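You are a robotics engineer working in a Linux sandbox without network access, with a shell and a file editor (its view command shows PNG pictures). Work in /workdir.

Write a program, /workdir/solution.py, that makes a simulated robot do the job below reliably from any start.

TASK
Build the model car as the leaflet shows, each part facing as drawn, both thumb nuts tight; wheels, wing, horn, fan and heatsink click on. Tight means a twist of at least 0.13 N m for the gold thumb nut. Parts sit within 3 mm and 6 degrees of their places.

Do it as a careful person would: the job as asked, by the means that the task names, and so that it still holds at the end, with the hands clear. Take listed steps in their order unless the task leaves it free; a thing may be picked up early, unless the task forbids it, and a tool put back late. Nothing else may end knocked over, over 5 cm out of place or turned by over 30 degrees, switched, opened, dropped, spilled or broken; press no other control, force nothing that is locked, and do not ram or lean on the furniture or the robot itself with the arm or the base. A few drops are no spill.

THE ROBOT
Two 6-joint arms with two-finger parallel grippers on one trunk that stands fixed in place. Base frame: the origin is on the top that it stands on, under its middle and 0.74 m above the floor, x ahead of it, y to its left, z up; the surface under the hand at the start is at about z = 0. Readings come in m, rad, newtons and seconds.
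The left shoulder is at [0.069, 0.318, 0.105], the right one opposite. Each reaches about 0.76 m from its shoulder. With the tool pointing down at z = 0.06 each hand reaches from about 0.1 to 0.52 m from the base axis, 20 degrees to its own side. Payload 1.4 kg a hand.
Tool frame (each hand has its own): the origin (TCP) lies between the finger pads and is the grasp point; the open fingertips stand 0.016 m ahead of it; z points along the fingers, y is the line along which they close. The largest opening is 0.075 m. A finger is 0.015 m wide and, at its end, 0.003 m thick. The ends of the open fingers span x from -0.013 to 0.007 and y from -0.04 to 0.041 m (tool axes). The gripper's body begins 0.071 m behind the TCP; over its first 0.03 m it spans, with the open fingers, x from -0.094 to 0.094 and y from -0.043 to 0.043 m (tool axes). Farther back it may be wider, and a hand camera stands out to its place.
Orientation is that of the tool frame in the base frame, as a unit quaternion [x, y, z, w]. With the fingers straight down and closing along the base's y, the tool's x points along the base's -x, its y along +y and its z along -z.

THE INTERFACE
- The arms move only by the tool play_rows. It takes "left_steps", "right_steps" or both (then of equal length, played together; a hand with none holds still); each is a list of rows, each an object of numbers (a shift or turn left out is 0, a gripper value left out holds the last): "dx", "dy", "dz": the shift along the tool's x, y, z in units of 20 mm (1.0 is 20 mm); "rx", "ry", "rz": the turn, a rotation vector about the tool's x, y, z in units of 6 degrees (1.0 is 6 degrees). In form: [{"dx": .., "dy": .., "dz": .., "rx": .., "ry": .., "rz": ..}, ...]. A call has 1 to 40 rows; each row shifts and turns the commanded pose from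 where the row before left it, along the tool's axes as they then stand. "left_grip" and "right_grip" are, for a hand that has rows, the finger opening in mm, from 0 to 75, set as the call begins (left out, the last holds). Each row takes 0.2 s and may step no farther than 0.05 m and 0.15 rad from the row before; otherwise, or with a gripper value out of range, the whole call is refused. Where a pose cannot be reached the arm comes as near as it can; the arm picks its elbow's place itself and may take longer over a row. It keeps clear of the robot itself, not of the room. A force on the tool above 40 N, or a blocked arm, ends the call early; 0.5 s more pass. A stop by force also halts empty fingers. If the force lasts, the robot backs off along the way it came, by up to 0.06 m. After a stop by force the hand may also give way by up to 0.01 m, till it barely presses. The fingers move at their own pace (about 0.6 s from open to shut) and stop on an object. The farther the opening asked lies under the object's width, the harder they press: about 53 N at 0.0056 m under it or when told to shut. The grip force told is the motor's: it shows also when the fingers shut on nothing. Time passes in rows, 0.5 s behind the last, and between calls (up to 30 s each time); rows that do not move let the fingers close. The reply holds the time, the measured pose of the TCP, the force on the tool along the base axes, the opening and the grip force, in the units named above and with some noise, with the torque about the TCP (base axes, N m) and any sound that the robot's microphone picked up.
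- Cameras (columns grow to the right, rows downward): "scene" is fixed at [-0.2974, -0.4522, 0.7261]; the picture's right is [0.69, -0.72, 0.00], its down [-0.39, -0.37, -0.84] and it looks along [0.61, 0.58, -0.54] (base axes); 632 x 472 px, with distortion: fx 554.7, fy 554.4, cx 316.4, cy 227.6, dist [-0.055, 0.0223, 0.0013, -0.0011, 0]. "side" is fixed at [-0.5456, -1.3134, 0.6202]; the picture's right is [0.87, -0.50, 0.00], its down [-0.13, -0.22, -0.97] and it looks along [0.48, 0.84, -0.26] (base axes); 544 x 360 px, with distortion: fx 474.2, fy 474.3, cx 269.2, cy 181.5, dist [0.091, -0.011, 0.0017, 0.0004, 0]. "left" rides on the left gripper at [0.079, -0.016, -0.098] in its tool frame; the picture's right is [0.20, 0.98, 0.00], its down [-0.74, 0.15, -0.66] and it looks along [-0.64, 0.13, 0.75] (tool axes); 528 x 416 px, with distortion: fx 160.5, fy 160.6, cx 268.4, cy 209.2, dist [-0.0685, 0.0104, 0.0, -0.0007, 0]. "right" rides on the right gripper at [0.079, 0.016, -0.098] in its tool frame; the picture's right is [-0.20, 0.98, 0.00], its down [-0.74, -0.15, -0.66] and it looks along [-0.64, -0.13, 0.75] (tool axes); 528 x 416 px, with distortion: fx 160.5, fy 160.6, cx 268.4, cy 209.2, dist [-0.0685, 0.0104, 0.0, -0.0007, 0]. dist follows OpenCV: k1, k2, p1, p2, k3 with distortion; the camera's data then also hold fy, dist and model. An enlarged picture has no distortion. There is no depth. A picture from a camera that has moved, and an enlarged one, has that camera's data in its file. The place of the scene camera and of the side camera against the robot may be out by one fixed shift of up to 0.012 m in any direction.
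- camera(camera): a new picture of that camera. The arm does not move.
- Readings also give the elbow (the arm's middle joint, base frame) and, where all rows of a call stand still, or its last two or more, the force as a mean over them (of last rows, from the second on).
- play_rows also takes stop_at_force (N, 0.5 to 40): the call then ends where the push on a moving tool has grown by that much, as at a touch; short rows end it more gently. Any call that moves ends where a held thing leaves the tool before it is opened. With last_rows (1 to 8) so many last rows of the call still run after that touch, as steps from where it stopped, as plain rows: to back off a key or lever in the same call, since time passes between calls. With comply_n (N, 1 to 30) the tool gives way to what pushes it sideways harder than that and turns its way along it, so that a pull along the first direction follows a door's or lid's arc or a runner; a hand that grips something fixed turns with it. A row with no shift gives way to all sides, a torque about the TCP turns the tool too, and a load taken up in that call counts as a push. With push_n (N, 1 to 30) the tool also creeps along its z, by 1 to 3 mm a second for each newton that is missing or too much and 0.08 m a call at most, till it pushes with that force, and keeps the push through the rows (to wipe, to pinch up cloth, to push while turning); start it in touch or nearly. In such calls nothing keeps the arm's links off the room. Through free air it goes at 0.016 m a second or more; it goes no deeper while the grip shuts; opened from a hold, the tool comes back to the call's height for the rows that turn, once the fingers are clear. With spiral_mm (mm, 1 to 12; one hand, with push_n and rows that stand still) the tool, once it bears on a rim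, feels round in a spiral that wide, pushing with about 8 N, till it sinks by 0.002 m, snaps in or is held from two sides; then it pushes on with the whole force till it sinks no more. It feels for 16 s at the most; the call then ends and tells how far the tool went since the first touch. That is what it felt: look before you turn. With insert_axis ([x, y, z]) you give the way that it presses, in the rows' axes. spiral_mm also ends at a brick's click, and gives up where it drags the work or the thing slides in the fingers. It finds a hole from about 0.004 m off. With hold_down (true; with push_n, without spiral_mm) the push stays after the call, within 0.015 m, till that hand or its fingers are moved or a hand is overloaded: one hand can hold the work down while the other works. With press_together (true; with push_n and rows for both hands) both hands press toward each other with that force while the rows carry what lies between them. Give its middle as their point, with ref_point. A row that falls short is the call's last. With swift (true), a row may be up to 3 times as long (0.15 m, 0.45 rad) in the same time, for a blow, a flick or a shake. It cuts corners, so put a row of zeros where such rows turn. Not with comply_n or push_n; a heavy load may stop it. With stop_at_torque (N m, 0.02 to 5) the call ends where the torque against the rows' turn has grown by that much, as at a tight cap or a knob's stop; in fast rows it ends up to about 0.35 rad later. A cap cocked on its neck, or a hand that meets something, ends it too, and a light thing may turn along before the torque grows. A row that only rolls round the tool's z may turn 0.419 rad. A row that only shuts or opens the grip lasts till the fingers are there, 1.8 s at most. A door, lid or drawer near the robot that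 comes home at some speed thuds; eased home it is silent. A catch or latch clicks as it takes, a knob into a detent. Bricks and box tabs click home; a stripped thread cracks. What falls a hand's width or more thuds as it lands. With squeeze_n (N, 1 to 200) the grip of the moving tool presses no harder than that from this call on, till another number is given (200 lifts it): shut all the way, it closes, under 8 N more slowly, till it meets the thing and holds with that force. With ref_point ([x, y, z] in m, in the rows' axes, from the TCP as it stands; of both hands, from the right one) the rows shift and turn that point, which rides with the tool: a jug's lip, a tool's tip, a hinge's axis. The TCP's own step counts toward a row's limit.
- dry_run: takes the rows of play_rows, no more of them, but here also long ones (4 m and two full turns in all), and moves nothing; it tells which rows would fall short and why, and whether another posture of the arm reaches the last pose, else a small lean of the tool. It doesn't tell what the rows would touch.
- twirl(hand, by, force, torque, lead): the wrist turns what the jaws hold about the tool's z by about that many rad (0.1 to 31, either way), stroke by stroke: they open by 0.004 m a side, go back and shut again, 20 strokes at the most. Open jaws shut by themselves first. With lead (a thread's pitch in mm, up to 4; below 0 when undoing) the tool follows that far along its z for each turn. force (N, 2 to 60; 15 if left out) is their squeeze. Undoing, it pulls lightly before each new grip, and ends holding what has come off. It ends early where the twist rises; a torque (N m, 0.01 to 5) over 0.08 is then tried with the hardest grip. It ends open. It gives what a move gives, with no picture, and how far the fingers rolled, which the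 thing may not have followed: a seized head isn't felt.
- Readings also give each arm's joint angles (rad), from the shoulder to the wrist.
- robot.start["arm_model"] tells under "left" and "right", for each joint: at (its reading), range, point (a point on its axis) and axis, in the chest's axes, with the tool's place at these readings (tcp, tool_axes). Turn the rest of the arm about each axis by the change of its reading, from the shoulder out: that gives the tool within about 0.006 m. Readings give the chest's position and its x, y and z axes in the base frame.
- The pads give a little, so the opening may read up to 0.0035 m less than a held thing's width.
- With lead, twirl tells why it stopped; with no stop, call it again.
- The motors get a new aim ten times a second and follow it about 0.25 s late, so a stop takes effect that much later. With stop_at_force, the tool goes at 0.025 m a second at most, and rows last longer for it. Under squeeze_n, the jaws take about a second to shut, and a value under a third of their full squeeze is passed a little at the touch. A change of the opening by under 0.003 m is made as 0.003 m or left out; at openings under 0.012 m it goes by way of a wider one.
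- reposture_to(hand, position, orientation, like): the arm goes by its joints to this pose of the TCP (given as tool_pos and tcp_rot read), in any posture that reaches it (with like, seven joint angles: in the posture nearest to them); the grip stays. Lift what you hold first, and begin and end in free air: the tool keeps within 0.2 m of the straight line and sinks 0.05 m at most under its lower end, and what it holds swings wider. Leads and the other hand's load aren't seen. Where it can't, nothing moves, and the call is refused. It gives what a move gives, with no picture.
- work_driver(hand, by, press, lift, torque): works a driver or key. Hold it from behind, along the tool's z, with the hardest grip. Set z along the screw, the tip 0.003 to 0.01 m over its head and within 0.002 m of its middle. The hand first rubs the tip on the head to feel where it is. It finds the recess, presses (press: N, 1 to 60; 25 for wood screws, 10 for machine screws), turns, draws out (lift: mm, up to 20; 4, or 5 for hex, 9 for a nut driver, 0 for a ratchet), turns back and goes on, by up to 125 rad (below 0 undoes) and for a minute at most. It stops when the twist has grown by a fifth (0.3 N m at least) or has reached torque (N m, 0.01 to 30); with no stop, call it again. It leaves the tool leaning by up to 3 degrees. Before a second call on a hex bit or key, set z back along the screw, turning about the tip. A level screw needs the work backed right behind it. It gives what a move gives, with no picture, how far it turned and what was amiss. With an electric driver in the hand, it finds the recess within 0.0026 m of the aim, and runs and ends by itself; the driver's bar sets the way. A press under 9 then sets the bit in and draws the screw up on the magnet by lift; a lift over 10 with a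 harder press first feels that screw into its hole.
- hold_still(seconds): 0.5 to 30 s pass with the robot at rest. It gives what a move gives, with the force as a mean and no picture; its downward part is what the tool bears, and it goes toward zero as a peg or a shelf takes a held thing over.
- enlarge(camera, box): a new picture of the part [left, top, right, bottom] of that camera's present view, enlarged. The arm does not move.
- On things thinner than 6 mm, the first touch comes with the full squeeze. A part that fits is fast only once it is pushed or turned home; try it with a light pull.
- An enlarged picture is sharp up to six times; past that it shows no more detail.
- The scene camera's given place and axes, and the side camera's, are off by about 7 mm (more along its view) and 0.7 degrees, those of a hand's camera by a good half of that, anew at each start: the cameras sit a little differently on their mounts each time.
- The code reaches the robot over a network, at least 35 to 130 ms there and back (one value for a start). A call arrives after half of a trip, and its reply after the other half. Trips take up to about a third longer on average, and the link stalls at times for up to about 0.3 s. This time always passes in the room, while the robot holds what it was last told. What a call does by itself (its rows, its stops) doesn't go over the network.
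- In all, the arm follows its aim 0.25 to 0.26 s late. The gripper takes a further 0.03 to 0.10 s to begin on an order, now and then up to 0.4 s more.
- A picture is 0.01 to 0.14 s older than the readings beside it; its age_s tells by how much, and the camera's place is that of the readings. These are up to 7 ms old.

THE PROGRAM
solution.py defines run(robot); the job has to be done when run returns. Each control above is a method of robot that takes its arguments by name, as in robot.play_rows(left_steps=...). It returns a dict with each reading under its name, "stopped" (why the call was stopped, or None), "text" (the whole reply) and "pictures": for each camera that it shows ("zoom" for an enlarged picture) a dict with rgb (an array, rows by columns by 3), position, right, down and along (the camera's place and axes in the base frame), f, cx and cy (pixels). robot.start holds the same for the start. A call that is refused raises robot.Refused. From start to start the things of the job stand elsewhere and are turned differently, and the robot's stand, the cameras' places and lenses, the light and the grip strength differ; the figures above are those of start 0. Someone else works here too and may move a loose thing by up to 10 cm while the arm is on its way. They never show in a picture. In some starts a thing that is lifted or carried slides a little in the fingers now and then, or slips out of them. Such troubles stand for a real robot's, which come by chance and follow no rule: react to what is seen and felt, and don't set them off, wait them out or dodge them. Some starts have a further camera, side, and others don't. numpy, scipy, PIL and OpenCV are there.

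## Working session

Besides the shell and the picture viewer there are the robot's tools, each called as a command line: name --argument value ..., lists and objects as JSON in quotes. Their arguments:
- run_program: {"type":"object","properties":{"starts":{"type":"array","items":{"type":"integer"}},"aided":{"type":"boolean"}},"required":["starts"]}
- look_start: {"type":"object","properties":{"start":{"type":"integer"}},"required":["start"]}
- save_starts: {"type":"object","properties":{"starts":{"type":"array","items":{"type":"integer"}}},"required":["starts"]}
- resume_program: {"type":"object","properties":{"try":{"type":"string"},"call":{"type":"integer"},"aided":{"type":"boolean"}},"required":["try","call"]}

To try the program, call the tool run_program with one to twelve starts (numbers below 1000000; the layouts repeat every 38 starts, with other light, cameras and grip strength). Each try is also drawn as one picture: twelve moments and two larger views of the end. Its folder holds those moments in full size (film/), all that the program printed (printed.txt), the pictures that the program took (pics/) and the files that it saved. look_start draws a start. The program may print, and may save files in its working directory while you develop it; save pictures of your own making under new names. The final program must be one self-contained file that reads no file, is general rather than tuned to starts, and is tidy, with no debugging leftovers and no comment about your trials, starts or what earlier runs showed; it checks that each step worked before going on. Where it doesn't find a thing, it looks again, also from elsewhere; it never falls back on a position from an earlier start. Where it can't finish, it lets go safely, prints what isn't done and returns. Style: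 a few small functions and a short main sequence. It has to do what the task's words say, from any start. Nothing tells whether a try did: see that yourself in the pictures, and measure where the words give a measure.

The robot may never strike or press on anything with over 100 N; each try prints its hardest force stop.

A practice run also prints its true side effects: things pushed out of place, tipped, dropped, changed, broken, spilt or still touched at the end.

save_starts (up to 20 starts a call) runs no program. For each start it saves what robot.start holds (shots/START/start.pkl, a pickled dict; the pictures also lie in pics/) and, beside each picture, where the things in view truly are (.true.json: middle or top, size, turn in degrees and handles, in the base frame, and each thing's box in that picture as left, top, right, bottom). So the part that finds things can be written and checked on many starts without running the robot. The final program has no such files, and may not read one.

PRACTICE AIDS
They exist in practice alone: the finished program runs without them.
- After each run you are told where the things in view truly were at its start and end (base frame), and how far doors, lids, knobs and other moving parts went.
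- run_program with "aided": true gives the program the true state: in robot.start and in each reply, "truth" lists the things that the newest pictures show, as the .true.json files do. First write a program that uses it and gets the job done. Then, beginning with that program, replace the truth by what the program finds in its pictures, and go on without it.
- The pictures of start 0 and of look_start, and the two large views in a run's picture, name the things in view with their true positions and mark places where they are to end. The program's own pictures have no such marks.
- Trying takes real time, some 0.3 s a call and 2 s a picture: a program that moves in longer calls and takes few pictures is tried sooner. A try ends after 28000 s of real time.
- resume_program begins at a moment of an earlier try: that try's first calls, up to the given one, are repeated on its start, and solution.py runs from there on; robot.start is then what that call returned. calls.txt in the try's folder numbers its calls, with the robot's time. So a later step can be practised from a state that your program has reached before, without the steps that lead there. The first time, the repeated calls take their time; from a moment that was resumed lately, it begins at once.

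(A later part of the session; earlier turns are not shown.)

```bash
cd /workdir; ls runs | tail -15; cat runs/057_start312/printed.txt | head -60; echo ----; cat runs/057_start314/printed.txt | head -60; echo ----; cat runs/057_start304/printed.txt | head -60; wc -l dev/src/*
```

```text
055_start302
055_start303
056_start281
057_start304
057_start305
057_start306
057_start307
057_start308
057_start309
057_start310
057_start311
057_start312
057_start313
057_start314
057_start315
the bumper is not where it was
the bumper sits badly in the fingers
the bumper sits badly in the fingers
the hands can't get at the wing
the motor hasn't gone home
the motor hasn't gone home
the motor has slid too far in the fingers
the motor has slid too far in the fingers
the motor hasn't gone home
the motor hasn't gone home
the motor hasn't gone home
the motor hasn't gone home
the motor hasn't gone home
the motor hasn't gone home
the motor hasn't gone home
Not fitted: motor, battery, fan, horn, heatsink, bumper, strap, thumb nut, thumb nut, wing, aerial, body post, body post, wheel, wheel, wheel, wheel
----
the strap has slipped out of the fingers
the hands can't get at the receiver
the hands can't get at the bumper
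the hands can't get at the thumb nut
the hands can't get at the receiver
the hands can't get at the receiver
Not fitted: receiver, speed controller, motor, battery, fan, horn, heatsink, bumper, strap, thumb nut, thumb nut, wing, aerial, body post, body post, wheel, wheel, wheel, wheel
----
the motor has slipped out of the fingers
the battery is not where it was
the fan hasn't gone home
the horn hasn't gone home
the thumb nut is not where it was
the thumb nut is not where it was
the thumb nut is not where it was
the thumb nut is not where it was
the thumb nut is nowhere to be seen
the thumb nut is nowhere to be seen
Not fitted: thumb nut, wing, aerial, body post, body post, wheel, wheel, wheel, wheel
   222 dev/src/10_geometry.py
    37 dev/src/20_kinematics.py
   173 dev/src/30_models.py
   175 dev/src/40_vision.py
    23 dev/src/45_dev.py
   311 dev/src/50_arm.py
   234 dev/src/60_cell.py
   170 dev/src/70_survey.py
   254 dev/src/80_plan.py
   739 dev/src/90_handle.py
  2338 total
```

```bash
cd /workdir; cat dev/src/90*
```

```text
# ---------------------------------------------------------------- taking and placing

CLICKING = 7, 13, 17, 21, 25, 29, 33, 36  # N
TIGHT = 0.22  # N m at the wrist: the 0.13 asked for, and the joint's own friction
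Touch = namedtuple("Touch", "cost arm spot tip posture")


def look_in_rack(cell, arm, part):
    """A thin rod shows too little of its distance, so its rack is found first."""
    picture = arm.picture(part.slot[:3, 3] + 0.6 * part.body.middle, 80)
    others = [entry for entry in cell.view(arm) if entry[0] is not ROD_RACK]
    cell.rod_rack = fit(picture, ROD_RACK, cell.rod_rack, spread(3, 3, 1, 0.3, 0.3, 0.6), others, (4, 2, 1))[0]
    log("  rack", carry(cell.rod_rack, [part.slot[:3, 3]])[0] - part.slot[:3, 3])  #DEV
    return picture, [cell.rod_rack @ part.slot @ turn("x", lean) for lean in rad([0, 3.3])], spread(0.4, 0.4, 0.2, 0.6, 0.6, 0.1)


def look_at(cell, arm, part):
    """Finds a part anew in a close picture. Tells whether it did."""
    if outside(part.middle[None], CHASSIS.low, CHASSIS.high)[0] < 50:
        cell.sight(arm, arm.picture(part.middle * (0.6, 0.9, 1), 130))
    if part.racked and part.thin:
        picture, guesses, doubt = look_in_rack(cell, arm, part)
    else:
        picture, doubt = arm.picture(part.middle, part.frame), spread(3, 3, 2, 0.4, 0.4, 3)
        guesses = [part.pose] + [pose for _, pose in search(picture, part.body, [part.pose], 10, cell.view(arm, part))]
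    others = cell.view(arm, part)
    bare_bench(picture, others)
    fits = [fit(picture, part.body, guess, doubt, others, (3, 2, 1)) for guess in guesses]
    found = [(merit(picture, part, pose, share, others) * (1 - 0.015 * gap(pose, part.pose)[0]), pose) for pose, _, share in fits]
    if not part.racked:
        match, pose = recognise(picture, part, [part.middle], 10, others)
        found.append((match - 0.03, pose))
    match, pose = max(found, key=lambda entry: entry[0])
    log("  look", part.name, np.array([f[0] for f in found]), step_of(inv(part.pose) @ pose) * DEG, "at", step_of(pose) * DEG); show("look " + part.name, picture, part.body, pose, others)  #DEV
    shown = showing(picture, part, part.pose, others)[2]
    if match > 0.2 * min(1, 0.4 + shown) and shown > 0.15:
        part.pose = min(pose @ part.folds, key=lambda folded: gap(folded, part.pose)[1])
        return True
    if shown > 0.5 and not part.racked:
        part.lose(part.middle)
        raise Trouble(f"the {part.name} is not where it was")
    return False


def overlap(part, grasp):
    """How deep in a part the fingertips' pads lie."""
    return -clearance([(part.body, inv(grasp))], np.array([(3, 0, 11), (1, 0, 5)]), 0).min()


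def rod_end(picture, part, pose, others):
    """How much higher than a pose has it a rod is seen to end; zero if that is little, or if its end may be hidden."""
    heights, eye = np.arange(30, -12, -0.5), picture.pose[:3, 3]
    points = carry(pose, np.outer(heights, UP))
    if cast(others, eye, points[:-6] - eye)[0].min() < 1 or not picture.inside(picture.pixels(points)).all():
        return 0
    tones = logarithm(sample(picture.tones(), picture.pixels(points)[None])[0])
    change, rise = tones - np.median(tones[:30], 0), unit(eye - pose[:3, 3]) @ pose[:3, 2]
    unlike = norm(change - 0.6 * change.mean(1, keepdims=True), axis=1) > 0.25
    end = heights[np.argmax(np.cumsum(0.5 - unlike))] + part.body.solids[0].ends[..., 0].max() * np.tan(np.arcsin(rise)) - 0.7
    return end if 2 < abs(end) < 14 else 0


def look_in_hand(cell, arm, doubt, picture=None):
    """Finds how the hand holds its load; if that isn't as it was, the load may have slid between the fingers.
    Gives the share of its edges that were found."""
    part, into_part = arm.load, adjoint(arm.grasp)
    picture = picture or arm.picture(carry(arm.tool @ inv(arm.grasp), [part.body.middle])[0], part.frame)
    tool, others = picture.pose @ inv(arm.mount), cell.view(arm, part)

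    def trial(slip, doubt):
        return fit(picture, part.body, tool @ slip @ inv(arm.grasp), into_part @ doubt @ into_part.T, others, (4, 2, 1))[::2]

    pose, share = trial(HERE, doubt)
    for needed, reaches, angles, askew in (0.6, (-4, 0, 4), (-10, 0, 10), 0.5), (0.33, (-9, 0, 9), (-40, -22, 0, 22, 40), 4):
        if share < needed:
            slips = [shift(x, 0, z) @ turn("y", rad(angle)) for x in reaches for z in (*reaches, 2 * reaches[2]) for angle in angles]
            slid = max((trial(slip, spread(3, 0.3, 3, askew, 6, askew)) for slip in slips), key=lambda result: result[1])
            log("  slid?", share, slid[1], step_of(inv(tool) @ slid[0] @ arm.grasp) * DEG)  #DEV
            if slid[1] > max(0.45, share + 0.15) and overlap(part, inv(slid[0]) @ tool) > -6:
                bare_bench(picture, others)
                log("  merits", merit(picture, part, *slid, others), merit(picture, part, pose, share, others))  #DEV
                pose, share = slid if merit(picture, part, *slid, others) > 1.4 * merit(picture, part, pose, share, others) else (pose, share)
    if part.thin and share > 0.3 and (end := rod_end(picture, part, pose, others)):
        log("  ROD END", end)  #DEV
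        arm.felt += gap(pose @ shift(z=end), picture.pose)[0] - gap(pose, picture.pose)[0]
        arm.grasp = inv(pose @ shift(z=end)) @ tool
        pose, share = trial(HERE, doubt)
    if arm.felt:
        ray = (pose - picture.pose)[:3, 3]
        pose = shift(*arm.felt * unit(ray) - ray) @ pose
    log("  in hand", share, step_of(inv(tool) @ pose @ arm.grasp) * DEG); show("hand " + part.name, picture, part.body, pose, others)  #DEV
    if share > 0.3:
        arm.grasp = inv(pose) @ tool
    return share


def reach_round(cell, part, hold):
    """Puts the open fingers round a part, with two looks at it on the way. Tells whether it was seen."""
    arm, part.pose, tool = hold.arm, hold.pose, hold.pose @ hold.grasp
    out = UP if hold.steep else -tool[:3, 2]
    backs = shift(*np.outer(out @ tool[:3, :3], np.arange(0, 34, 3)))

    def room(scene, opening):
        return arm.room(arm.joints(part.pose @ hold.grasp @ backs, -0.02), scene, opening).min(1)

    def look():
        seen = look_at(cell, arm, part)
        if max(gap(part.pose, hold.pose)) > 14 or not room(cell.scene(arm, part)[1:], opening).min() > -0.5:
            log("  moved", np.array(gap(part.pose, hold.pose)), room(cell.scene(arm, part)[1:], opening).min())  #DEV
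            raise Trouble(f"the {part.name} doesn't lie as it seemed to")
        return seen

    opening = max(np.minimum(hold.width + np.array([24, 18, 13, 8]), 75), key=lambda wide: min(4, room(cell.scene(arm, part)[1:], wide).min()))
    clear = np.min([room([(part.body, part.pose)], max(0, hold.width + more)) for more in (-12, -4, 4)], 0) > 4
    near = hold.grasp @ backs[np.argmax(clear) if clear.any() else -1]
    cell.approach(arm, tool @ backs[-1], out, opening)
    seen = look()
    arm.ease(part.pose @ near)
    seen |= look()
    arm.settle(part.pose @ near, 1.2, 4, out)
    arm.ease(part.pose @ hold.grasp)
    return seen


def check_hold(cell, arm, hold):
    """Makes sure that the load is in the hand about as planned; one taken askew may have turned any way."""
    part, pose = arm.load, arm.tool @ inv(arm.grasp)
    if hold.skew and pose[2, 3] < 10:
        middle = carry(pose, [part.body.middle])[0]
        picture, others = arm.picture(middle, part.frame + 8), cell.view(arm, part)
        bare_bench(picture, others)
        match, found = recognise(picture, part, [middle], 14, others)
        log("  askew", match, step_of(inv(pose) @ found) * DEG if match else "", hold.skew * 57.3); show("askew", picture, part.body if match else None, found, others)  #DEV
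        arm.grasp = inv(found) @ arm.tool if match > 0.2 else arm.grasp
    if 0 < look_in_hand(cell, arm, spread(1.5, 0.5, 1.5, 0.7, 2, 0.7)) < 0.2:
        arm.shunned.append(hold.pose @ hold.grasp)
        raise Trouble(f"the {part.name} sits badly in the fingers")


def pick(cell, part, hold):
    """Takes a part off the bench. The closing fingers square it up and bring it to their middle."""
    arm, seen = hold.arm, reach_round(cell, part, hold)
    opening = arm.opening
    arm.grip(0)
    log("  gripped", arm.width, "of", hold.width, "opening", opening, (arm.tool - part.pose @ hold.grasp)[:3, 3])  #DEV
    if not (part.widths.min() if hold.skew else hold.width) - 4 < arm.width < hold.width + 2:
        arm.grip(opening)
        arm.shunned.append(hold.pose @ hold.grasp)
        if not (seen and part.racked):
            part.lose(part.middle)
        raise Trouble(f"the fingers missed the {part.name}")
    arm.grasp = hold.grasp @ motion(step_of(inv(part.pose @ hold.grasp) @ arm.tool) * (1, 0, 1, 0, 1, 0))
    arm.load, arm.held, part.placed, start = part, arm.width, False, arm.tool
    arm.felt = gap(inv(arm.grasp), arm.mount)[0] if part.thin else None
    for offset in hold.way[1:-1]:
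        arm.ease(shift(*offset) @ start)
    if hold.skew or len(hold.way) > 2:
        check_hold(cell, arm, hold)
    arm.slide(shift(*hold.way[-1]) @ start)
    check_hold(cell, arm, hold)


def creep(arm, direction, force, **options):
    """Creeps along a direction of the world till the tool pushes with that force."""
    ahead = links(arm.line(shift(*direction) @ arm.tool, 10)[-1])[3]
    axis = unit((inv(arm.command) @ (ahead - links(arm.posture)[3]))[:3, 3])
    before = arm.tool  #DEV
    arm.play([solve(arm.command)] * 3, push_n=force, insert_axis=list(axis), **options)
    log("  crept", force, options, "moved", (arm.tool - before)[:3, 3], "F", arm.reply[arm.name + "_contact_force"])  #DEV


def press(arm, point, direction, forces):
    """Presses with one force after the other, till something snaps in or the hand slips away; then eases off."""
    start = arm.tool
    for force in forces:
        ran, moved = arm.bear(point, force * direction), (arm.tool - start)[:3, 3]
        log("  bore", force, "moved", moved, gap(arm.tool, start)[1], "F", arm.reply[arm.name + "_contact_force"])  #DEV
        if arm.snapped or not ran or moved @ direction > 6 + 0.25 * force or norm(np.cross(moved, direction)) > 3 + 0.2 * force:
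            break
    while force > 8:
        force = max(4, force - 12)
        arm.bear(point, force * direction)


def measure(cell, arm, target):
    """Looks at the load and the car in one picture; tells how the load lies off a pose."""
    if gap(arm.command, arm.reading)[0] > 3 or norm(arm.reply[arm.name + "_contact_force"]) > 7:
        arm.restate(arm.reading)
    picture = arm.picture(target[:3, 3] + target[:3, 2] * arm.load.entry, 70)
    cell.sight(arm, picture)
    look_in_hand(cell, arm, spread(0.7, 0.3, 0.7, 0.5, 1, 0.5), picture)
    return step_of(inv(target) @ arm.tool @ inv(arm.grasp))


def look_from_aside(cell, arm, part):
    """Takes the camera to where it sees a part from another side."""
    point = np.r_[part.middle[:2], carry(part.pose, part.body.corners)[:, 2].max() + 1]

    def bearing(q):
        return unit((arm.frames(q)[3] @ arm.mount)[:3, 3] - point)

    before = bearing(arm.q)
    cell.withdraw(arm, UP)
    views = [q for q, seen in cell.viewpoints(arm, point[None], (110, 190), 0) if seen[0]]
    for q in sorted(views, key=lambda q: 10 * max(0.6, bearing(q) @ before) + norm(q - arm.q))[:3]:
        with suppress(Trouble):
            return cell.travel(arm, q)


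def match_views(part, views, pose, doubt):
    """Fits a part to several pictures. Gives how well it then matches them all, its pose, and the share of its edges found."""
    for picture, others in views:
        pose, told, _ = fit(picture, part.body, pose, doubt, others, (3, 2, 1))
        doubt = inv(inv(doubt) + told)
    shares = [fit(picture, part.body, pose, JITTER, others, (1,))[2] for picture, others in views]
    return sum(share * (0.05 + likeness(picture, part, pose, others)) for share, (picture, others) in zip(shares, views)), pose, max(shares)


def inspect(cell, arm, part, height):
    """Finds how a part that has been let go lies off its seat; from a second side too, unless it is down to that height."""
    views, seat = [], min(part.seat @ part.folds, key=lambda folded: gap(folded, part.pose)[1])
    trials = [(guess, spread(0.7, 0.7, 3, 2, 2, 2), 1) for guess in (part.pose, seat, seat @ shift(z=part.entry / 2))]
    trials += [(seat, spread(0.7, 0.7, 0.7, 1, 1, 1.5), 1.1)] * (part.fastening != "thread")
    for again in False, True:
        if again:
            look_from_aside(cell, arm, part)
        picture = arm.picture(part.middle, 70)
        cell.sight(arm, picture)
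        views.insert(0, (picture, cell.view(arm, part)))
        bare_bench(*views[0])
        results = [(benefit, *match_views(part, views, guess, doubt)) for guess, doubt, benefit in trials]
        _, _, pose, share = max(results, key=lambda result: result[0] * result[1])
        off = step_of(inv(seat) @ pose)
        log("  INSPECT", part.name, np.array([f[1] for f in results]), share, off * DEG); show("seated " + part.name, picture, part.body, pose, views[0][1])  #DEV
        if share > 0.25 and norm(off[:2]) < 2.5 and off[2] < height and norm(off[3:5]) < rad(10 if part.fastening else 4):
            break
    if share < 0.25:
        part.lose(part.middle)
        raise Trouble(f"the {part.name} is not on its seat")
    part.pose = pose
    return off


def bring(cell, arm, target, rise):
    cell.withdraw(arm, (0, 0, 1))
    cell.approach(arm, shift(*rise) @ target @ arm.grasp, unit(rise))


def let_go(arm, opening):
    part, arm.load = arm.load, None
    part.pose = arm.tool @ inv(arm.grasp)
    arm.grip(opening)
    arm.restate(arm.reading)


def set_down(cell, hold):
    """Puts the load on the bench."""
    arm, part, rise = hold.arm, hold.arm.load, hold.way[-1] - hold.way[-2]
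    target = shift(*hold.way[-2]) @ (hold.pose @ hold.grasp @ inv(arm.grasp) if hold.skew else hold.pose)
    bring(cell, arm, target, rise)
    arm.slide(shift(z=4) @ target @ arm.grasp)
    creep(arm, -UP, 3)
    let_go(arm, arm.width + 12)
    if part.spare is not None and gap(target, part.spare)[0] < 5:
        part.slot, part.spare = part.spare, None
    cell.back_off(arm)


def line_up(cell, arm, target):
    """Brings the load by sight to just short of where it meets the car."""
    for height, within in (arm.load.entry + 6, 1.5), (arm.load.entry + 2, 0.5):
        measure(cell, arm, target)
        arm.slide(target @ shift(z=height) @ arm.grasp, 5)
        arm.settle(target @ shift(z=height) @ arm.grasp, within, free=target[:3, 2])


def feel_depth(cell, arm, target):
    """A picture tells well in which direction the load lies, but not how far off. So it is set on the brim of its seat,
    where its height is known."""
    part = arm.load
    for side in 4, -4:
        brim = shift(*side * unit(arm.tool[:3, 1] * (1, 1, 0))) @ target
        line_up(cell, arm, brim)
        arm.slide(brim @ shift(z=part.entry - 5) @ arm.grasp, 2)
        press(arm, brim[:3, 3], -UP, [3])
< truncated lines 286-417 >
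...s[fine]) / 4 + 60 * (slants[fine] - rad(10)) ** 2
        choices += [(cost + (arm is not cell.busy), arm, tool) for cost, tool in zip(costs, tools[fine]) if cost < 20]
    if not choices:
        raise Trouble("the hands can't get round the wheel")
    _, arm, tool = min(choices, key=lambda choice: choice[0])
    log("  pinch", arm.name, len(choices), _, tool[:3, 2], np.degrees(arm.joints(tool)))  #DEV
    return arm, tool


def pinch(cell, part):
    """Squeezes a wheel home between one finger on its hub and the other behind the axle's mount. Tells whether it clicked."""
    cell.withdraw(cell.busy, part.seat[:3, 2])
    arm, tool = pinch_pose(cell, part)
    cell.approach(arm, tool @ shift(z=-24), -tool[:3, 2], 56)
    for height in 24, 10:
        cell.sight(arm, arm.picture(part.seat[:3, 3], 120))
        arm.slide(tool @ shift(z=-height), 6)
        arm.settle(tool @ shift(z=-height), 0.8, 4, tool[:3, 2])
    arm.slide(tool @ shift(z=1.5), 3)
    arm.settle(tool, 0.8, 2, (0, 0, 0))
    log("  at", (arm.tool - tool)[:3, 3]); show("pinch", arm.picture(part.seat[:3, 3], 70))  #DEV
    arm.grip(0)
    log("  pinched", arm.width, (arm.tool - tool)[:3, 3], arm.reply[arm.name + "_grasp_force"]); show("pinch", arm.picture(part.seat[:3, 3], 70))  #DEV
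    arm.grip(56)
    arm.slide(tool @ shift(z=-24))
    cell.withdraw(arm, -tool[:3, 2])
    return arm.snapped


def ring(cell, arm, part, height):
    """Postures that turn the hand clockwise round a nut that far over its seat, as far as the wrist goes."""
    postures = arm.joints(part.seat @ turn("z", -rad(np.arange(0, 720, 6))) @ shift(z=height + 19) @ turn("y", np.pi) @ shift(-1))
    fine = np.abs(postures[:, 5]) < rad(108)
    fine[fine] = arm.room(postures[fine], cell.scene(arm, part)[2:], 30).min(1) > 0
    run = max(np.split(np.arange(len(fine)), np.flatnonzero(np.diff(fine)) + 1), key=lambda run: fine[run].sum())
    return postures[run[fine[run]]]


def wind_back(arm, postures):
    nearest = np.abs(postures[:, 5] - arm.q[5]).argmin()
    arm.slide(arm.frames(postures[nearest])[3])
    arm.play(postures[nearest::-1])


def screw(cell, part):
    """Runs a nut down with light strokes, then turns it with a firm grip till the wrist bears well over the twist asked for."""
    height = (inv(part.seat) @ part.pose)[2, 3]
    arm = max(cell.arms, key=lambda arm: min(len(ring(cell, arm, part, level)) for level in (0, height)) + 7 * (arm is cell.busy))

    def arc(height):
        postures = ring(cell, arm, part, height)
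        if len(postures) < 8:
            raise Trouble("there is no room to turn the thumb nut")
        return postures

    cell.withdraw(cell.busy, UP)
    cell.approach(arm, arm.frames(arc(height)[0])[3], UP, 31)
    for stroke in range(22):
        postures = arc(height)
        wind_back(arm, postures)
        arm.settle(arm.frames(postures[0])[3], 0.7, 3)
        height, twists = max(0, inspect(cell, arm, part, 15)[2]), []
        firm = height < 0.45 or stroke > 12
        postures = arc(height - (0.3 if height < 5 else 3))
        arm.grip(0, squeeze_n=50 if firm else 20)
        for chunk in postures[1:, None] if firm else [postures[1:]]:
            ran = arm.play(chunk)
            twists.append(-np.dot(arm.reply[arm.name + "_ft_torque"], arm.reading[:3, 2]))
            if not ran or sum(twists[-4:]) / 4 > TIGHT or norm((arm.tool - part.seat)[:2, 3]) > 5:
                break
        log("  stroke", stroke, firm, np.array(twists), arm.width)  #DEV
        arm.restate(arm.reading)
        arm.grip(31, squeeze_n=200)
        tight = firm and sum(twists[-4:]) / 4 > TIGHT
        if tight:
            break
    lift_off(cell, arm, UP)
    return tight


def mount(cell, hold):
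    """Puts the load on its seat, and clicks it in if that can be done without letting go. Behind the stand the push
    slants toward it, lest the car tips."""
    arm, part, target = hold.arm, hold.arm.load, hold.pose
    bring(cell, arm, target, hold.way[-1])
    checkpoint(cell, "over " + part.name)  #DEV
    engage(cell, arm, target)
    if part.fastening == "click" and not arm.snapped:
        overhang = max(0, STAND_END - target[1, 3])
        press(arm, target[:3, 3], unit(np.array([0, overhang / 150, -1])), CLICKING[:4] if overhang else CLICKING)
    let_go(arm, arm.width + 7)
    part.placed, part.fast = True, arm.snapped
    cell.withdraw(arm, -arm.tool[:3, 2])
    checkpoint(cell, "placed " + part.name)  #DEV


def secure(cell, part):
    """Checks a part that has been put on its seat. If it isn't home yet it is pressed, pinched or screwed, or taken off for a new try."""
    height = part.entry if part.fastening else 6 if part.thin else 1.6
    off = np.zeros(6) if part.fast else inspect(cell, cell.busy, part, height)
    tilt = np.degrees(norm(off[3:5]))
    missed = norm(off[:2]) > 3.5 or off[2] > part.entry + 1.5 or tilt > 14
    if part.fast or not (missed or part.fastening or off[2] > height or tilt > 4.5):
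        part.fitted, part.pose = True, min(part.seat @ part.folds, key=lambda folded: gap(folded, part.pose)[1])
        log("FITTED", part.name)  #DEV
        return cell.withdraw(cell.busy, part.seat[:3, 2])
    remedy = next(part.remedies)
    if missed or remedy == "redo" or part.name == "motor" or (part.fastening == "click" and tilt > 3):
        part.placed = False
        raise Trouble(f"the {part.name} hasn't gone home")
    part.fast = dict(poke=poke, pinch=pinch, screw=screw)[remedy](cell, part)


def adapted(cell, hold):
    """The end of a move as it suits the way in which the load really sits in the fingers."""
    arm, part, tool = hold.arm, hold.arm.load, hold.pose @ hold.grasp
    if np.less(gap(arm.grasp, hold.grasp), (5, 7)).all():
        return hold
    tools = hold.pose @ part.folds @ arm.grasp
    costs = hand_costs(arm, cell.scene(arm), tools, arm.width + 3, hold.way) + gap(tools, tool)[1] / 20
    log("  adapted", np.array(gap(arm.grasp, hold.grasp)), costs.min(), costs.argmin(), overlap(part, arm.grasp))  #DEV
    if np.isinf(costs.min()) or overlap(part, arm.grasp) < -0.5:
        raise Trouble(f"the {part.name} has slid too far in the fingers")
    return hold._replace(pose=hold.pose @ part.folds[costs.argmin()])


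def move(cell, part, aside):
    """Carries a part to its seat or to a better place; if that fails twice, back to where it lay."""
    start, end = sound_plan(cell, part, aside)
    pick(cell, part, start)
    for hold in end, end, start:
        try:
            return mount(cell, adapted(cell, hold)) if hold.seated else set_down(cell, hold)
        except Trouble as trouble:
            if not hold.arm.load or hold is start:
                raise
            log("TROUBLE", trouble); checkpoint(cell, "trouble")  #DEV
            print(trouble)
            hold.arm.shunned.append(hold.pose @ hold.grasp)


def drag(cell, part, push, arm, tool):
    """Presses lightly on a part with shut fingers and draws it along the bench."""
    cell.approach(arm, shift(z=20) @ tool, UP, 0)
    before = part.middle
    look_at(cell, arm, part)
    if norm(part.middle - before) > 12:
        raise Trouble(f"the {part.name} has been moved")
    tool, force = shift(*part.middle - before) @ tool, 2 * unit(push) - 5 * UP
    arm.slide(shift(z=2) @ tool, 5)
    arm.settle(shift(z=2) @ tool, 1, 4)
    arm.slide(shift(z=-7) @ arm.tool, 2)
    arm.bear(fingertip(arm), -5 * UP)
    log("  pressed", (arm.tool - tool)[:3, 3]); show("drag", arm.picture(part.middle, 60))  #DEV
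    arm.play([arm.loaded(q, (3.5, 0, 16), force) for q in arm.line(shift(*push) @ arm.tool, 4)])
    log("  dragged", (arm.tool - tool)[:3, 3], push); show("drag", arm.picture(part.middle + push, 60))  #DEV
    part.pose = shift(*(arm.tool - tool)[:2, 3]) @ part.pose
    arm.bear(fingertip(arm), -2 * UP)
    lift_off(cell, arm, UP)


def rake(cell, part, push, start, end):
    """Pushes a part along the bench with the strap, and puts the strap back."""
    arm, targets = start.arm, shift(*end.way[::-1].T) @ end.pose
    cell.make_way(arm)
    if not all(arm.allows(target @ end.grasp) for target in targets):
        arm.shunned.append(end.pose @ end.grasp)
        raise Trouble(f"the {arm.name} arm has no room for that stroke")
    pick(cell, cell.strap, start)
    try:
        bring(cell, arm, targets[0], UP)
        before = part.middle
        look_at(cell, arm, part)
        log("  rake look", part.middle - before)  #DEV
        if norm(part.middle - before) > 15:
            raise Trouble(f"the {part.name} has been moved")
        if outside(before[None], CHASSIS.low, CHASSIS.high)[0] > 20:
            targets = shift(*(part.middle - before)[:2]) @ targets
        tools = targets @ arm.grasp
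        for k in 1, 2, 3:
            if arm.slide(tools[k], 6):
                arm.settle(tools[k], 1.5, 3 * (k < 3), (0, 0, 0))
            log("  rake", k, step_of(inv(targets[k]) @ arm.tool @ inv(arm.grasp)) * DEG); show("rake", arm.picture(part.middle, 110), cell.strap.body, arm.tool @ inv(arm.grasp), cell.view(arm, cell.strap))  #DEV
            if gap(arm.tool, tools[k])[0] > 10:
                arm.shunned.append(end.pose @ end.grasp)
                break
        for tool in tools[k - 1::-1]:
            arm.slide(tool, 6)
        part.pose = shift(*push * (k == 3)) @ part.pose
        look_in_hand(cell, arm, spread(1.5, 0.5, 1.5, 0.7, 4, 0.7))
    finally:
        if arm.load:
            set_down(cell, start)


def best_shove(cell, part):
    """The best way to shift a part without taking it: with the strap or, if it has a plain top, under a fingertip."""
    shoves = [] if part.fastening else [(drag, *plan_drag(cell, part))]
    shoves += [] if cell.strap.placed or cell.strap.pose is None else [(rake, *plan_stroke(cell, part))]
    return min(shoves if part.pose[2, 3] == 0 else [], key=lambda shove: shove[1], default=(None, np.inf))


def obstacle(cell, part, effort):
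    """The loose part nearby, if any, without which a shove would take much less effort."""
    loose = [other for other in cell.parts if other is not part and other.slot is None and other.pose is not None and not other.placed]
    near = sorted((norm(carry(other.pose, other.skin) - part.middle, axis=1).min(), k) for k, other in enumerate(loose))
    best, worst = effort - 10, None
    for other in [loose[k] for far, k in near[:4] if far < 180 and best > 30 and grasp_cost(cell, loose[k]) < HARD + 6]:
        pose, other.pose = other.pose, None
        eased, other.pose = min(best_shove(cell, part)[1], 55), pose
        best, worst = (eased - 3, other) if eased < best else (best, worst)
    return worst


def dislodge(cell, part, aside):
    """Shifts a part that is hard to get at: by a grasp askew or by a shove. What stands in the way is moved first."""
    part.find_grasps(SKEWS if len(part.folds) < 5 else [0], 3)
    try:
        cost, part.stuck = grasp_cost(cell, part), True
        shove, effort, *details = best_shove(cell, part) if cost > HARD + 6 else (None, np.inf)
        other = obstacle(cell, part, effort) if cost > 2 * HARD else None
        log("  dislodge", part.name, cost, effort, other and other.name)  #DEV
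        if other:
            move(cell, other, True)
        elif effort < 3 * cost:
            shove(cell, part, *details)
            part.lose(part.middle)
        elif np.isfinite(cost):
            move(cell, part, aside)
        else:
            part.lose(part.middle)
            raise Impasse(f"the hands can't get at the {part.name}")
    finally:
        part.find_grasps([0], 12)


def recover(cell):
    """Lowers what the hand still holds till it rests on something, lets go, and draws back."""
    arm, part = cell.busy, cell.busy.load
    if part:
        with suppress(Trouble):
            tools = shift(z=-np.arange(0, 400, 3)) @ arm.tool
            rooms = arm.room(arm.joints(tools, -0.02), cell.scene(arm), arm.width, arm.cargo()).min(1)
            arm.slide(tools[np.argmin(rooms > 3)])
            creep(arm, -UP, 3)
    with suppress(Trouble):
        if arm.load:
            let_go(arm, arm.width + 12)
        elif 3 < arm.width and arm.opening < arm.width - 2:
            arm.grip(arm.width + 9, squeeze_n=200)
        cell.back_off(arm)
    if part and part.pose is not None and not part.racked:
        part.lose(part.middle)


def find_again(cell, part):
    """Looks for a part that has been lost; first in its rack, into which it may have dropped back."""
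    if part.slot is not None and norm(part.lost_at - part.slot[:3, 3]) < 150:
        part.pose = part.slot
        look_from_aside(cell, cell.busy, part)
        if look_at(cell, cell.busy, part):
            return
        part.pose = None
    survey(cell, [part], part.lost_at)


def persist(cell, part, aside):
    """Takes the steps that a part needs, one after the other, till it is seen or heard to be fitted; or, ahead of its
    turn, till it lies within easy reach."""
    patience = 12 if aside else 20
    while patience > 0 and not part.fitted:
        try:
            patience -= 1
            for lost in part, cell.strap:
                if lost.pose is None:
                    find_again(cell, lost)
            if part.placed:
                secure(cell, part)
            elif not part.racked and hemmed_in(cell, part):
                checkpoint(cell, "hard " + part.name)  #DEV
                dislodge(cell, part, aside)
            elif aside:
                part.stuck = False
                return
            else:
                move(cell, part, aside)
        except (Trouble, ValueError, IndexError, ArithmeticError) as trouble:
            log("TROUBLE", trouble, "" if isinstance(trouble, Trouble) else "CRASH " + __import__("traceback").format_exc()); checkpoint(cell, "trouble")  #DEV
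            print(trouble)
            patience -= 11 * isinstance(trouble, Impasse)
            recover(cell)


def install(cell, part):
    """Fits a part. Before the car is begun, and before the strap goes onto it, moves aside what would be hard to get at later."""
    if part in (cell.parts[0], cell.strap):
        for later in cell.parts:
            if later.slot is None and not later.fitted and (later.pose is not None or part is cell.strap):
                persist(cell, later, True)
    for arm in cell.arms:
        arm.allow_for_play()
        arm.snapped = False
    persist(cell, part, False)
    checkpoint(cell, "done " + part.name)  #DEV
    return part.fitted


def run(robot):
    cell = Cell(robot)
    try:
        get_bearings(cell)
        survey(cell, cell.parts)
        checkpoint(cell, "survey")  #DEV
        for part in cell.parts:
            if not install(cell, part):
                break
    except Trouble as trouble:
        print(trouble)
    for arm in 2 * cell.arms:
        with suppress(Trouble):
            cell.make_way(arm)
    missing = [part.name for part in cell.parts if not part.fitted]
    print("Not fitted: " + ", ".join(missing) if missing else "The car is built.")
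```

```bash
cd /workdir; sed -n 278,420p dev/src/90_handle.py
```

```text
    """A picture tells well in which direction the load lies, but not how far off. So it is set on the brim of its seat,
    where its height is known."""
    part = arm.load
    for side in 4, -4:
        brim = shift(*side * unit(arm.tool[:3, 1] * (1, 1, 0))) @ target
        line_up(cell, arm, brim)
        arm.slide(brim @ shift(z=part.entry - 5) @ arm.grasp, 2)
        press(arm, brim[:3, 3], -UP, [3])
        off = measure(cell, arm, target)
        ray = (arm.tool @ inv(arm.grasp) - arm.tool @ arm.mount)[:3, 3]
        further = (part.entry - off[2]) / min(-0.1, unit(ray)[2])
        log("  felt", off[:3], "further", further, "ray", unit(ray))  #DEV
        arm.restate(arm.reading)
        arm.slide(shift(z=part.entry + 7 - off[2]) @ arm.tool, 4)
        if -6 < part.entry - off[2] < 4.5:
            arm.felt = norm(ray) + further if unit(ray)[2] < -0.35 else arm.felt
            return


def engage(cell, arm, seat):
    """Lines the load up over its seat and lowers it till it has entered. Tries by sight differ along the line of sight."""
    part, up = arm.load, seat[:3, 2]
    for attempt in range(max(3, part.sighted)):
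        if attempt >= part.sighted:
            feel_depth(cell, arm, seat)
        aside = unit(np.cross(up, np.cross(up, (seat - arm.tool @ arm.mount)[:3, 3])))
        target = shift(*aside * (0, 1.7, -1.7, 3.4, -3.4)[attempt] * (attempt < part.sighted)) @ seat
        line_up(cell, arm, target)
        log("  aligned", step_of(inv(target) @ arm.tool @ inv(arm.grasp)) * DEG)  #DEV
        arm.slide(target @ shift(z=part.entry - 1.5) @ arm.grasp, 2)
        arm.settle(target @ shift(z=part.entry - 1.5) @ arm.grasp, 0.7, 3, up)
        log("  entering", step_of(inv(target) @ arm.tool @ inv(arm.grasp)) * DEG)  #DEV
        arm.slide(target @ shift(z=max(part.entry - 7, part.drop - 1)) @ arm.grasp, 2)
        for forces in [5], [7, 10], None:
            if forces:
                press(arm, target[:3, 3], -up, forces)
            else:
                creep(arm, -up, 5, spiral_mm=3)
            off = measure(cell, arm, target)
            log("  pushed", off * DEG)  #DEV
            if arm.snapped:
                return
            if norm(off[:2]) > 4:
                break
            if off[2] < part.caught:
                if norm(off[:2]) > part.play:
                    arm.settle(target @ shift(z=off[2]) @ arm.grasp, 0.5, 4, up)
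                    log("  centred", step_of(inv(target) @ arm.tool @ inv(arm.grasp)) * DEG)  #DEV
                return
        arm.restate(arm.reading)
        arm.slide(shift(*up * (part.entry + 8 - off[2])) @ arm.tool)
    raise Trouble(f"the {part.name} doesn't enter its seat")


def touches(cell, arms, spots):
    """The ways to bring shut fingertips onto these spots, each a pose with z pointing out of a surface; the best first."""
    (tips, tilts), choices = fingertips(range(0, 80, 15), range(0, 360, 30)), []
    for arm, spot in itertools.product(arms, spots):
        postures = arm.joints(spot @ shift(z=[[4], [10], [20]]) @ tips)
        fine = ~np.isnan(postures).any((0, 2))
        rooms = arm.room(postures[:, fine], cell.scene(arm), 0)
        rooms[..., HAND_BALLS[:, 2].clip(0).nonzero()[0]] += 6
        levers = norm((arm.frames(postures[0, fine])[2] @ shift(z=-WRIST) - spot)[:, :2, 3], axis=1)
        for room, q, leaning, tip in zip(rooms.min((0, 2)), postures[0, fine], 2 * tilts[fine] + levers / 40, tips[fine]):
            choices += [Touch(leaning + 15 / room + strain(q) + (arm is not cell.busy), arm, spot, tip, q)] if room > 1.5 else []
    return sorted(choices, key=lambda choice: choice.cost)


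def touch(cell, choices):
    """Brings shut fingertips to just over a spot, in the first of these ways. Gives the arm."""
    if not choices:
        raise Trouble("the hands can't get at a place to press")
    _, arm, spot, tip, _ = choices[0]
    log("  touch", arm.name, spot[:3, 3], np.degrees(np.arccos(-tip[2, 2])), choices[0].cost)  #DEV
    cell.approach(arm, spot @ shift(z=12) @ tip, spot[:3, 2], 0)
    cell.sight(arm, arm.picture(spot[:3, 3], 90))
    arm.slide(spot @ shift(z=6) @ tip, 4)
    arm.settle(spot @ shift(z=6) @ tip, 1, 4, spot[:3, 2])
    return arm


def counterholds(cell, spot):
    """The ways for the left hand to hold the front of the car down that leave the right one room to get at a spot."""
    (left, right), found = cell.arms, []
    choices = touches(cell, [left], [shift(-25, 80, DECK), shift(0, 140, DECK), shift(-28, 25, DECK + 28), shift(31, 14, DECK + 17)])
    others = touches(cell, [right], [spot])[:60]
    for choice in choices[:300] if others else ():
        rooms = right.room(np.array([other.posture for other in others]), list(zip(LIMBS, left.frames(choice.posture))), 0).min(1)
        if rooms.max() > 4:
            found.append(choice._replace(cost=choice.cost + min(other.cost + 40 / room for other, room in zip(others, rooms) if room > 4)))
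    return sorted(found, key=lambda choice: choice.cost)


def lift_off(cell, arm, up):
    arm.restate(arm.reading)
    arm.slide(shift(*15 * up) @ arm.tool)
    cell.withdraw(arm, up)


def fingertip(arm):
    return carry(arm.tool, [(3.5, 0, 16)])[0]


def poke(cell, part):
    """Presses a part home with a fingertip; behind the stand, the left hand keeps the car from tipping. Tells whether it clicked."""
    (left, right), up = cell.arms, part.seat[:3, 2]
    spot, tipping = part.seat @ shift(z=2.5 if part.name == "wing" else part.body.high[2]), part.seat[1, 3] < STAND_END and part.fastening
    cell.withdraw(cell.busy, up)
    if tipping:
        left.holding = touch(cell, counterholds(cell, spot)).q
        for force in 4, 10, 20:
            left.bear(fingertip(left), -force * UP)
    try:
        arm = touch(cell, touches(cell, [right] if tipping else cell.arms, [spot]))
        arm.slide(shift(*-5 * up) @ arm.tool, 3)
        press(arm, fingertip(arm), -up, CLICKING if part.fastening else (5, 10))
        lift_off(cell, arm, up)
    finally:
        if tipping:
            left.bear(fingertip(left), -8 * UP)
            lift_off(cell, left, UP)
            left.holding = left.q
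            with suppress(Trouble):
                cell.travel(right, HOME)
            left.holding, cell.busy = None, left
    return arm.snapped


def pinch_pose(cell, part):
    """The arm and the pose for a pinch: the outer finger slants so that its tip, not its blade, meets the wheel."""
    out, choices = part.seat[0, 2], []
    grids = np.meshgrid(rad(np.arange(-90, 91, 3)), rad([90, -90]), rad([13, 10, 7, 4, 1]), [-2.5, 0, 2.5])
    leans, flips, slants, asides = (np.ravel(grid) for grid in grids)
    tools = (shift(out * 47, part.seat[1, 3], AXLE) @ turn("x", leans) @ shift(z=3.8) @ turn("y", np.pi + out * slants)
             @ shift(-24.5 * out) @ turn("z", flips) @ shift(asides - 3, 0, -16))
    for arm in cell.arms:
        postures = arm.joints(tools @ shift(z=[[-2], [-12], [-24]]))
        fine = ~np.isnan(postures).any((0, 2))
        rooms = arm.room(postures[:, fine], cell.scene(arm), 56).min((0, 2))
        costs = tools[fine, 2, 2] + 4 / np.maximum(rooms, 0.01) + strain(postures[0, fine]) + np.abs(asides[fine]) / 4 + 60 * (slants[fine] - rad(10)) ** 2
        choices += [(cost + (arm is not cell.busy), arm, tool) for cost, tool in zip(costs, tools[fine]) if cost < 20]
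    if not choices:
        raise Trouble("the hands can't get round the wheel")
```

```bash
cd /workdir; ls runs/057_start312; ls runs/057_start312/pics | wc -l; wc -l runs/057_start312/calls.txt; cut -c1-150 runs/057_start312/calls.txt | grep -n -i "spiral\|push_n" | cut -c1-220 | head -40; tail -3 runs/057_start312/calls.txt | cut -c1-300; grep -n -i "motor" dev/src/*.py | cut -c1-260
```

```text
calls.txt
film
film.png
pics
printed.txt
solution.py
886
2079 runs/057_start312/calls.txt
2077 2813.7 s play_rows
2078 2817.5 s play_rows
2079 2818.3 s reposture_to
dev/src/30_models.py:127:    motor = box(0, 0, 40, 30, 0, 14, "black") + across(0, 26, rod(0, 0, 18, -25, 25, "steel") + rod(0, 0, 16, 25, 27.5, "black")
dev/src/30_models.py:150:        Part("motor", motor, shift(2, -126, DECK), 1, [((0, 0, 26), "y", 36), ((0, 0, 32), "x", 52.5)], 8, "", "grey yellow dark",
dev/src/90_handle.py:524:    if missed or remedy == "redo" or part.name == "motor" or (part.fastening == "click" and tilt > 3):
```

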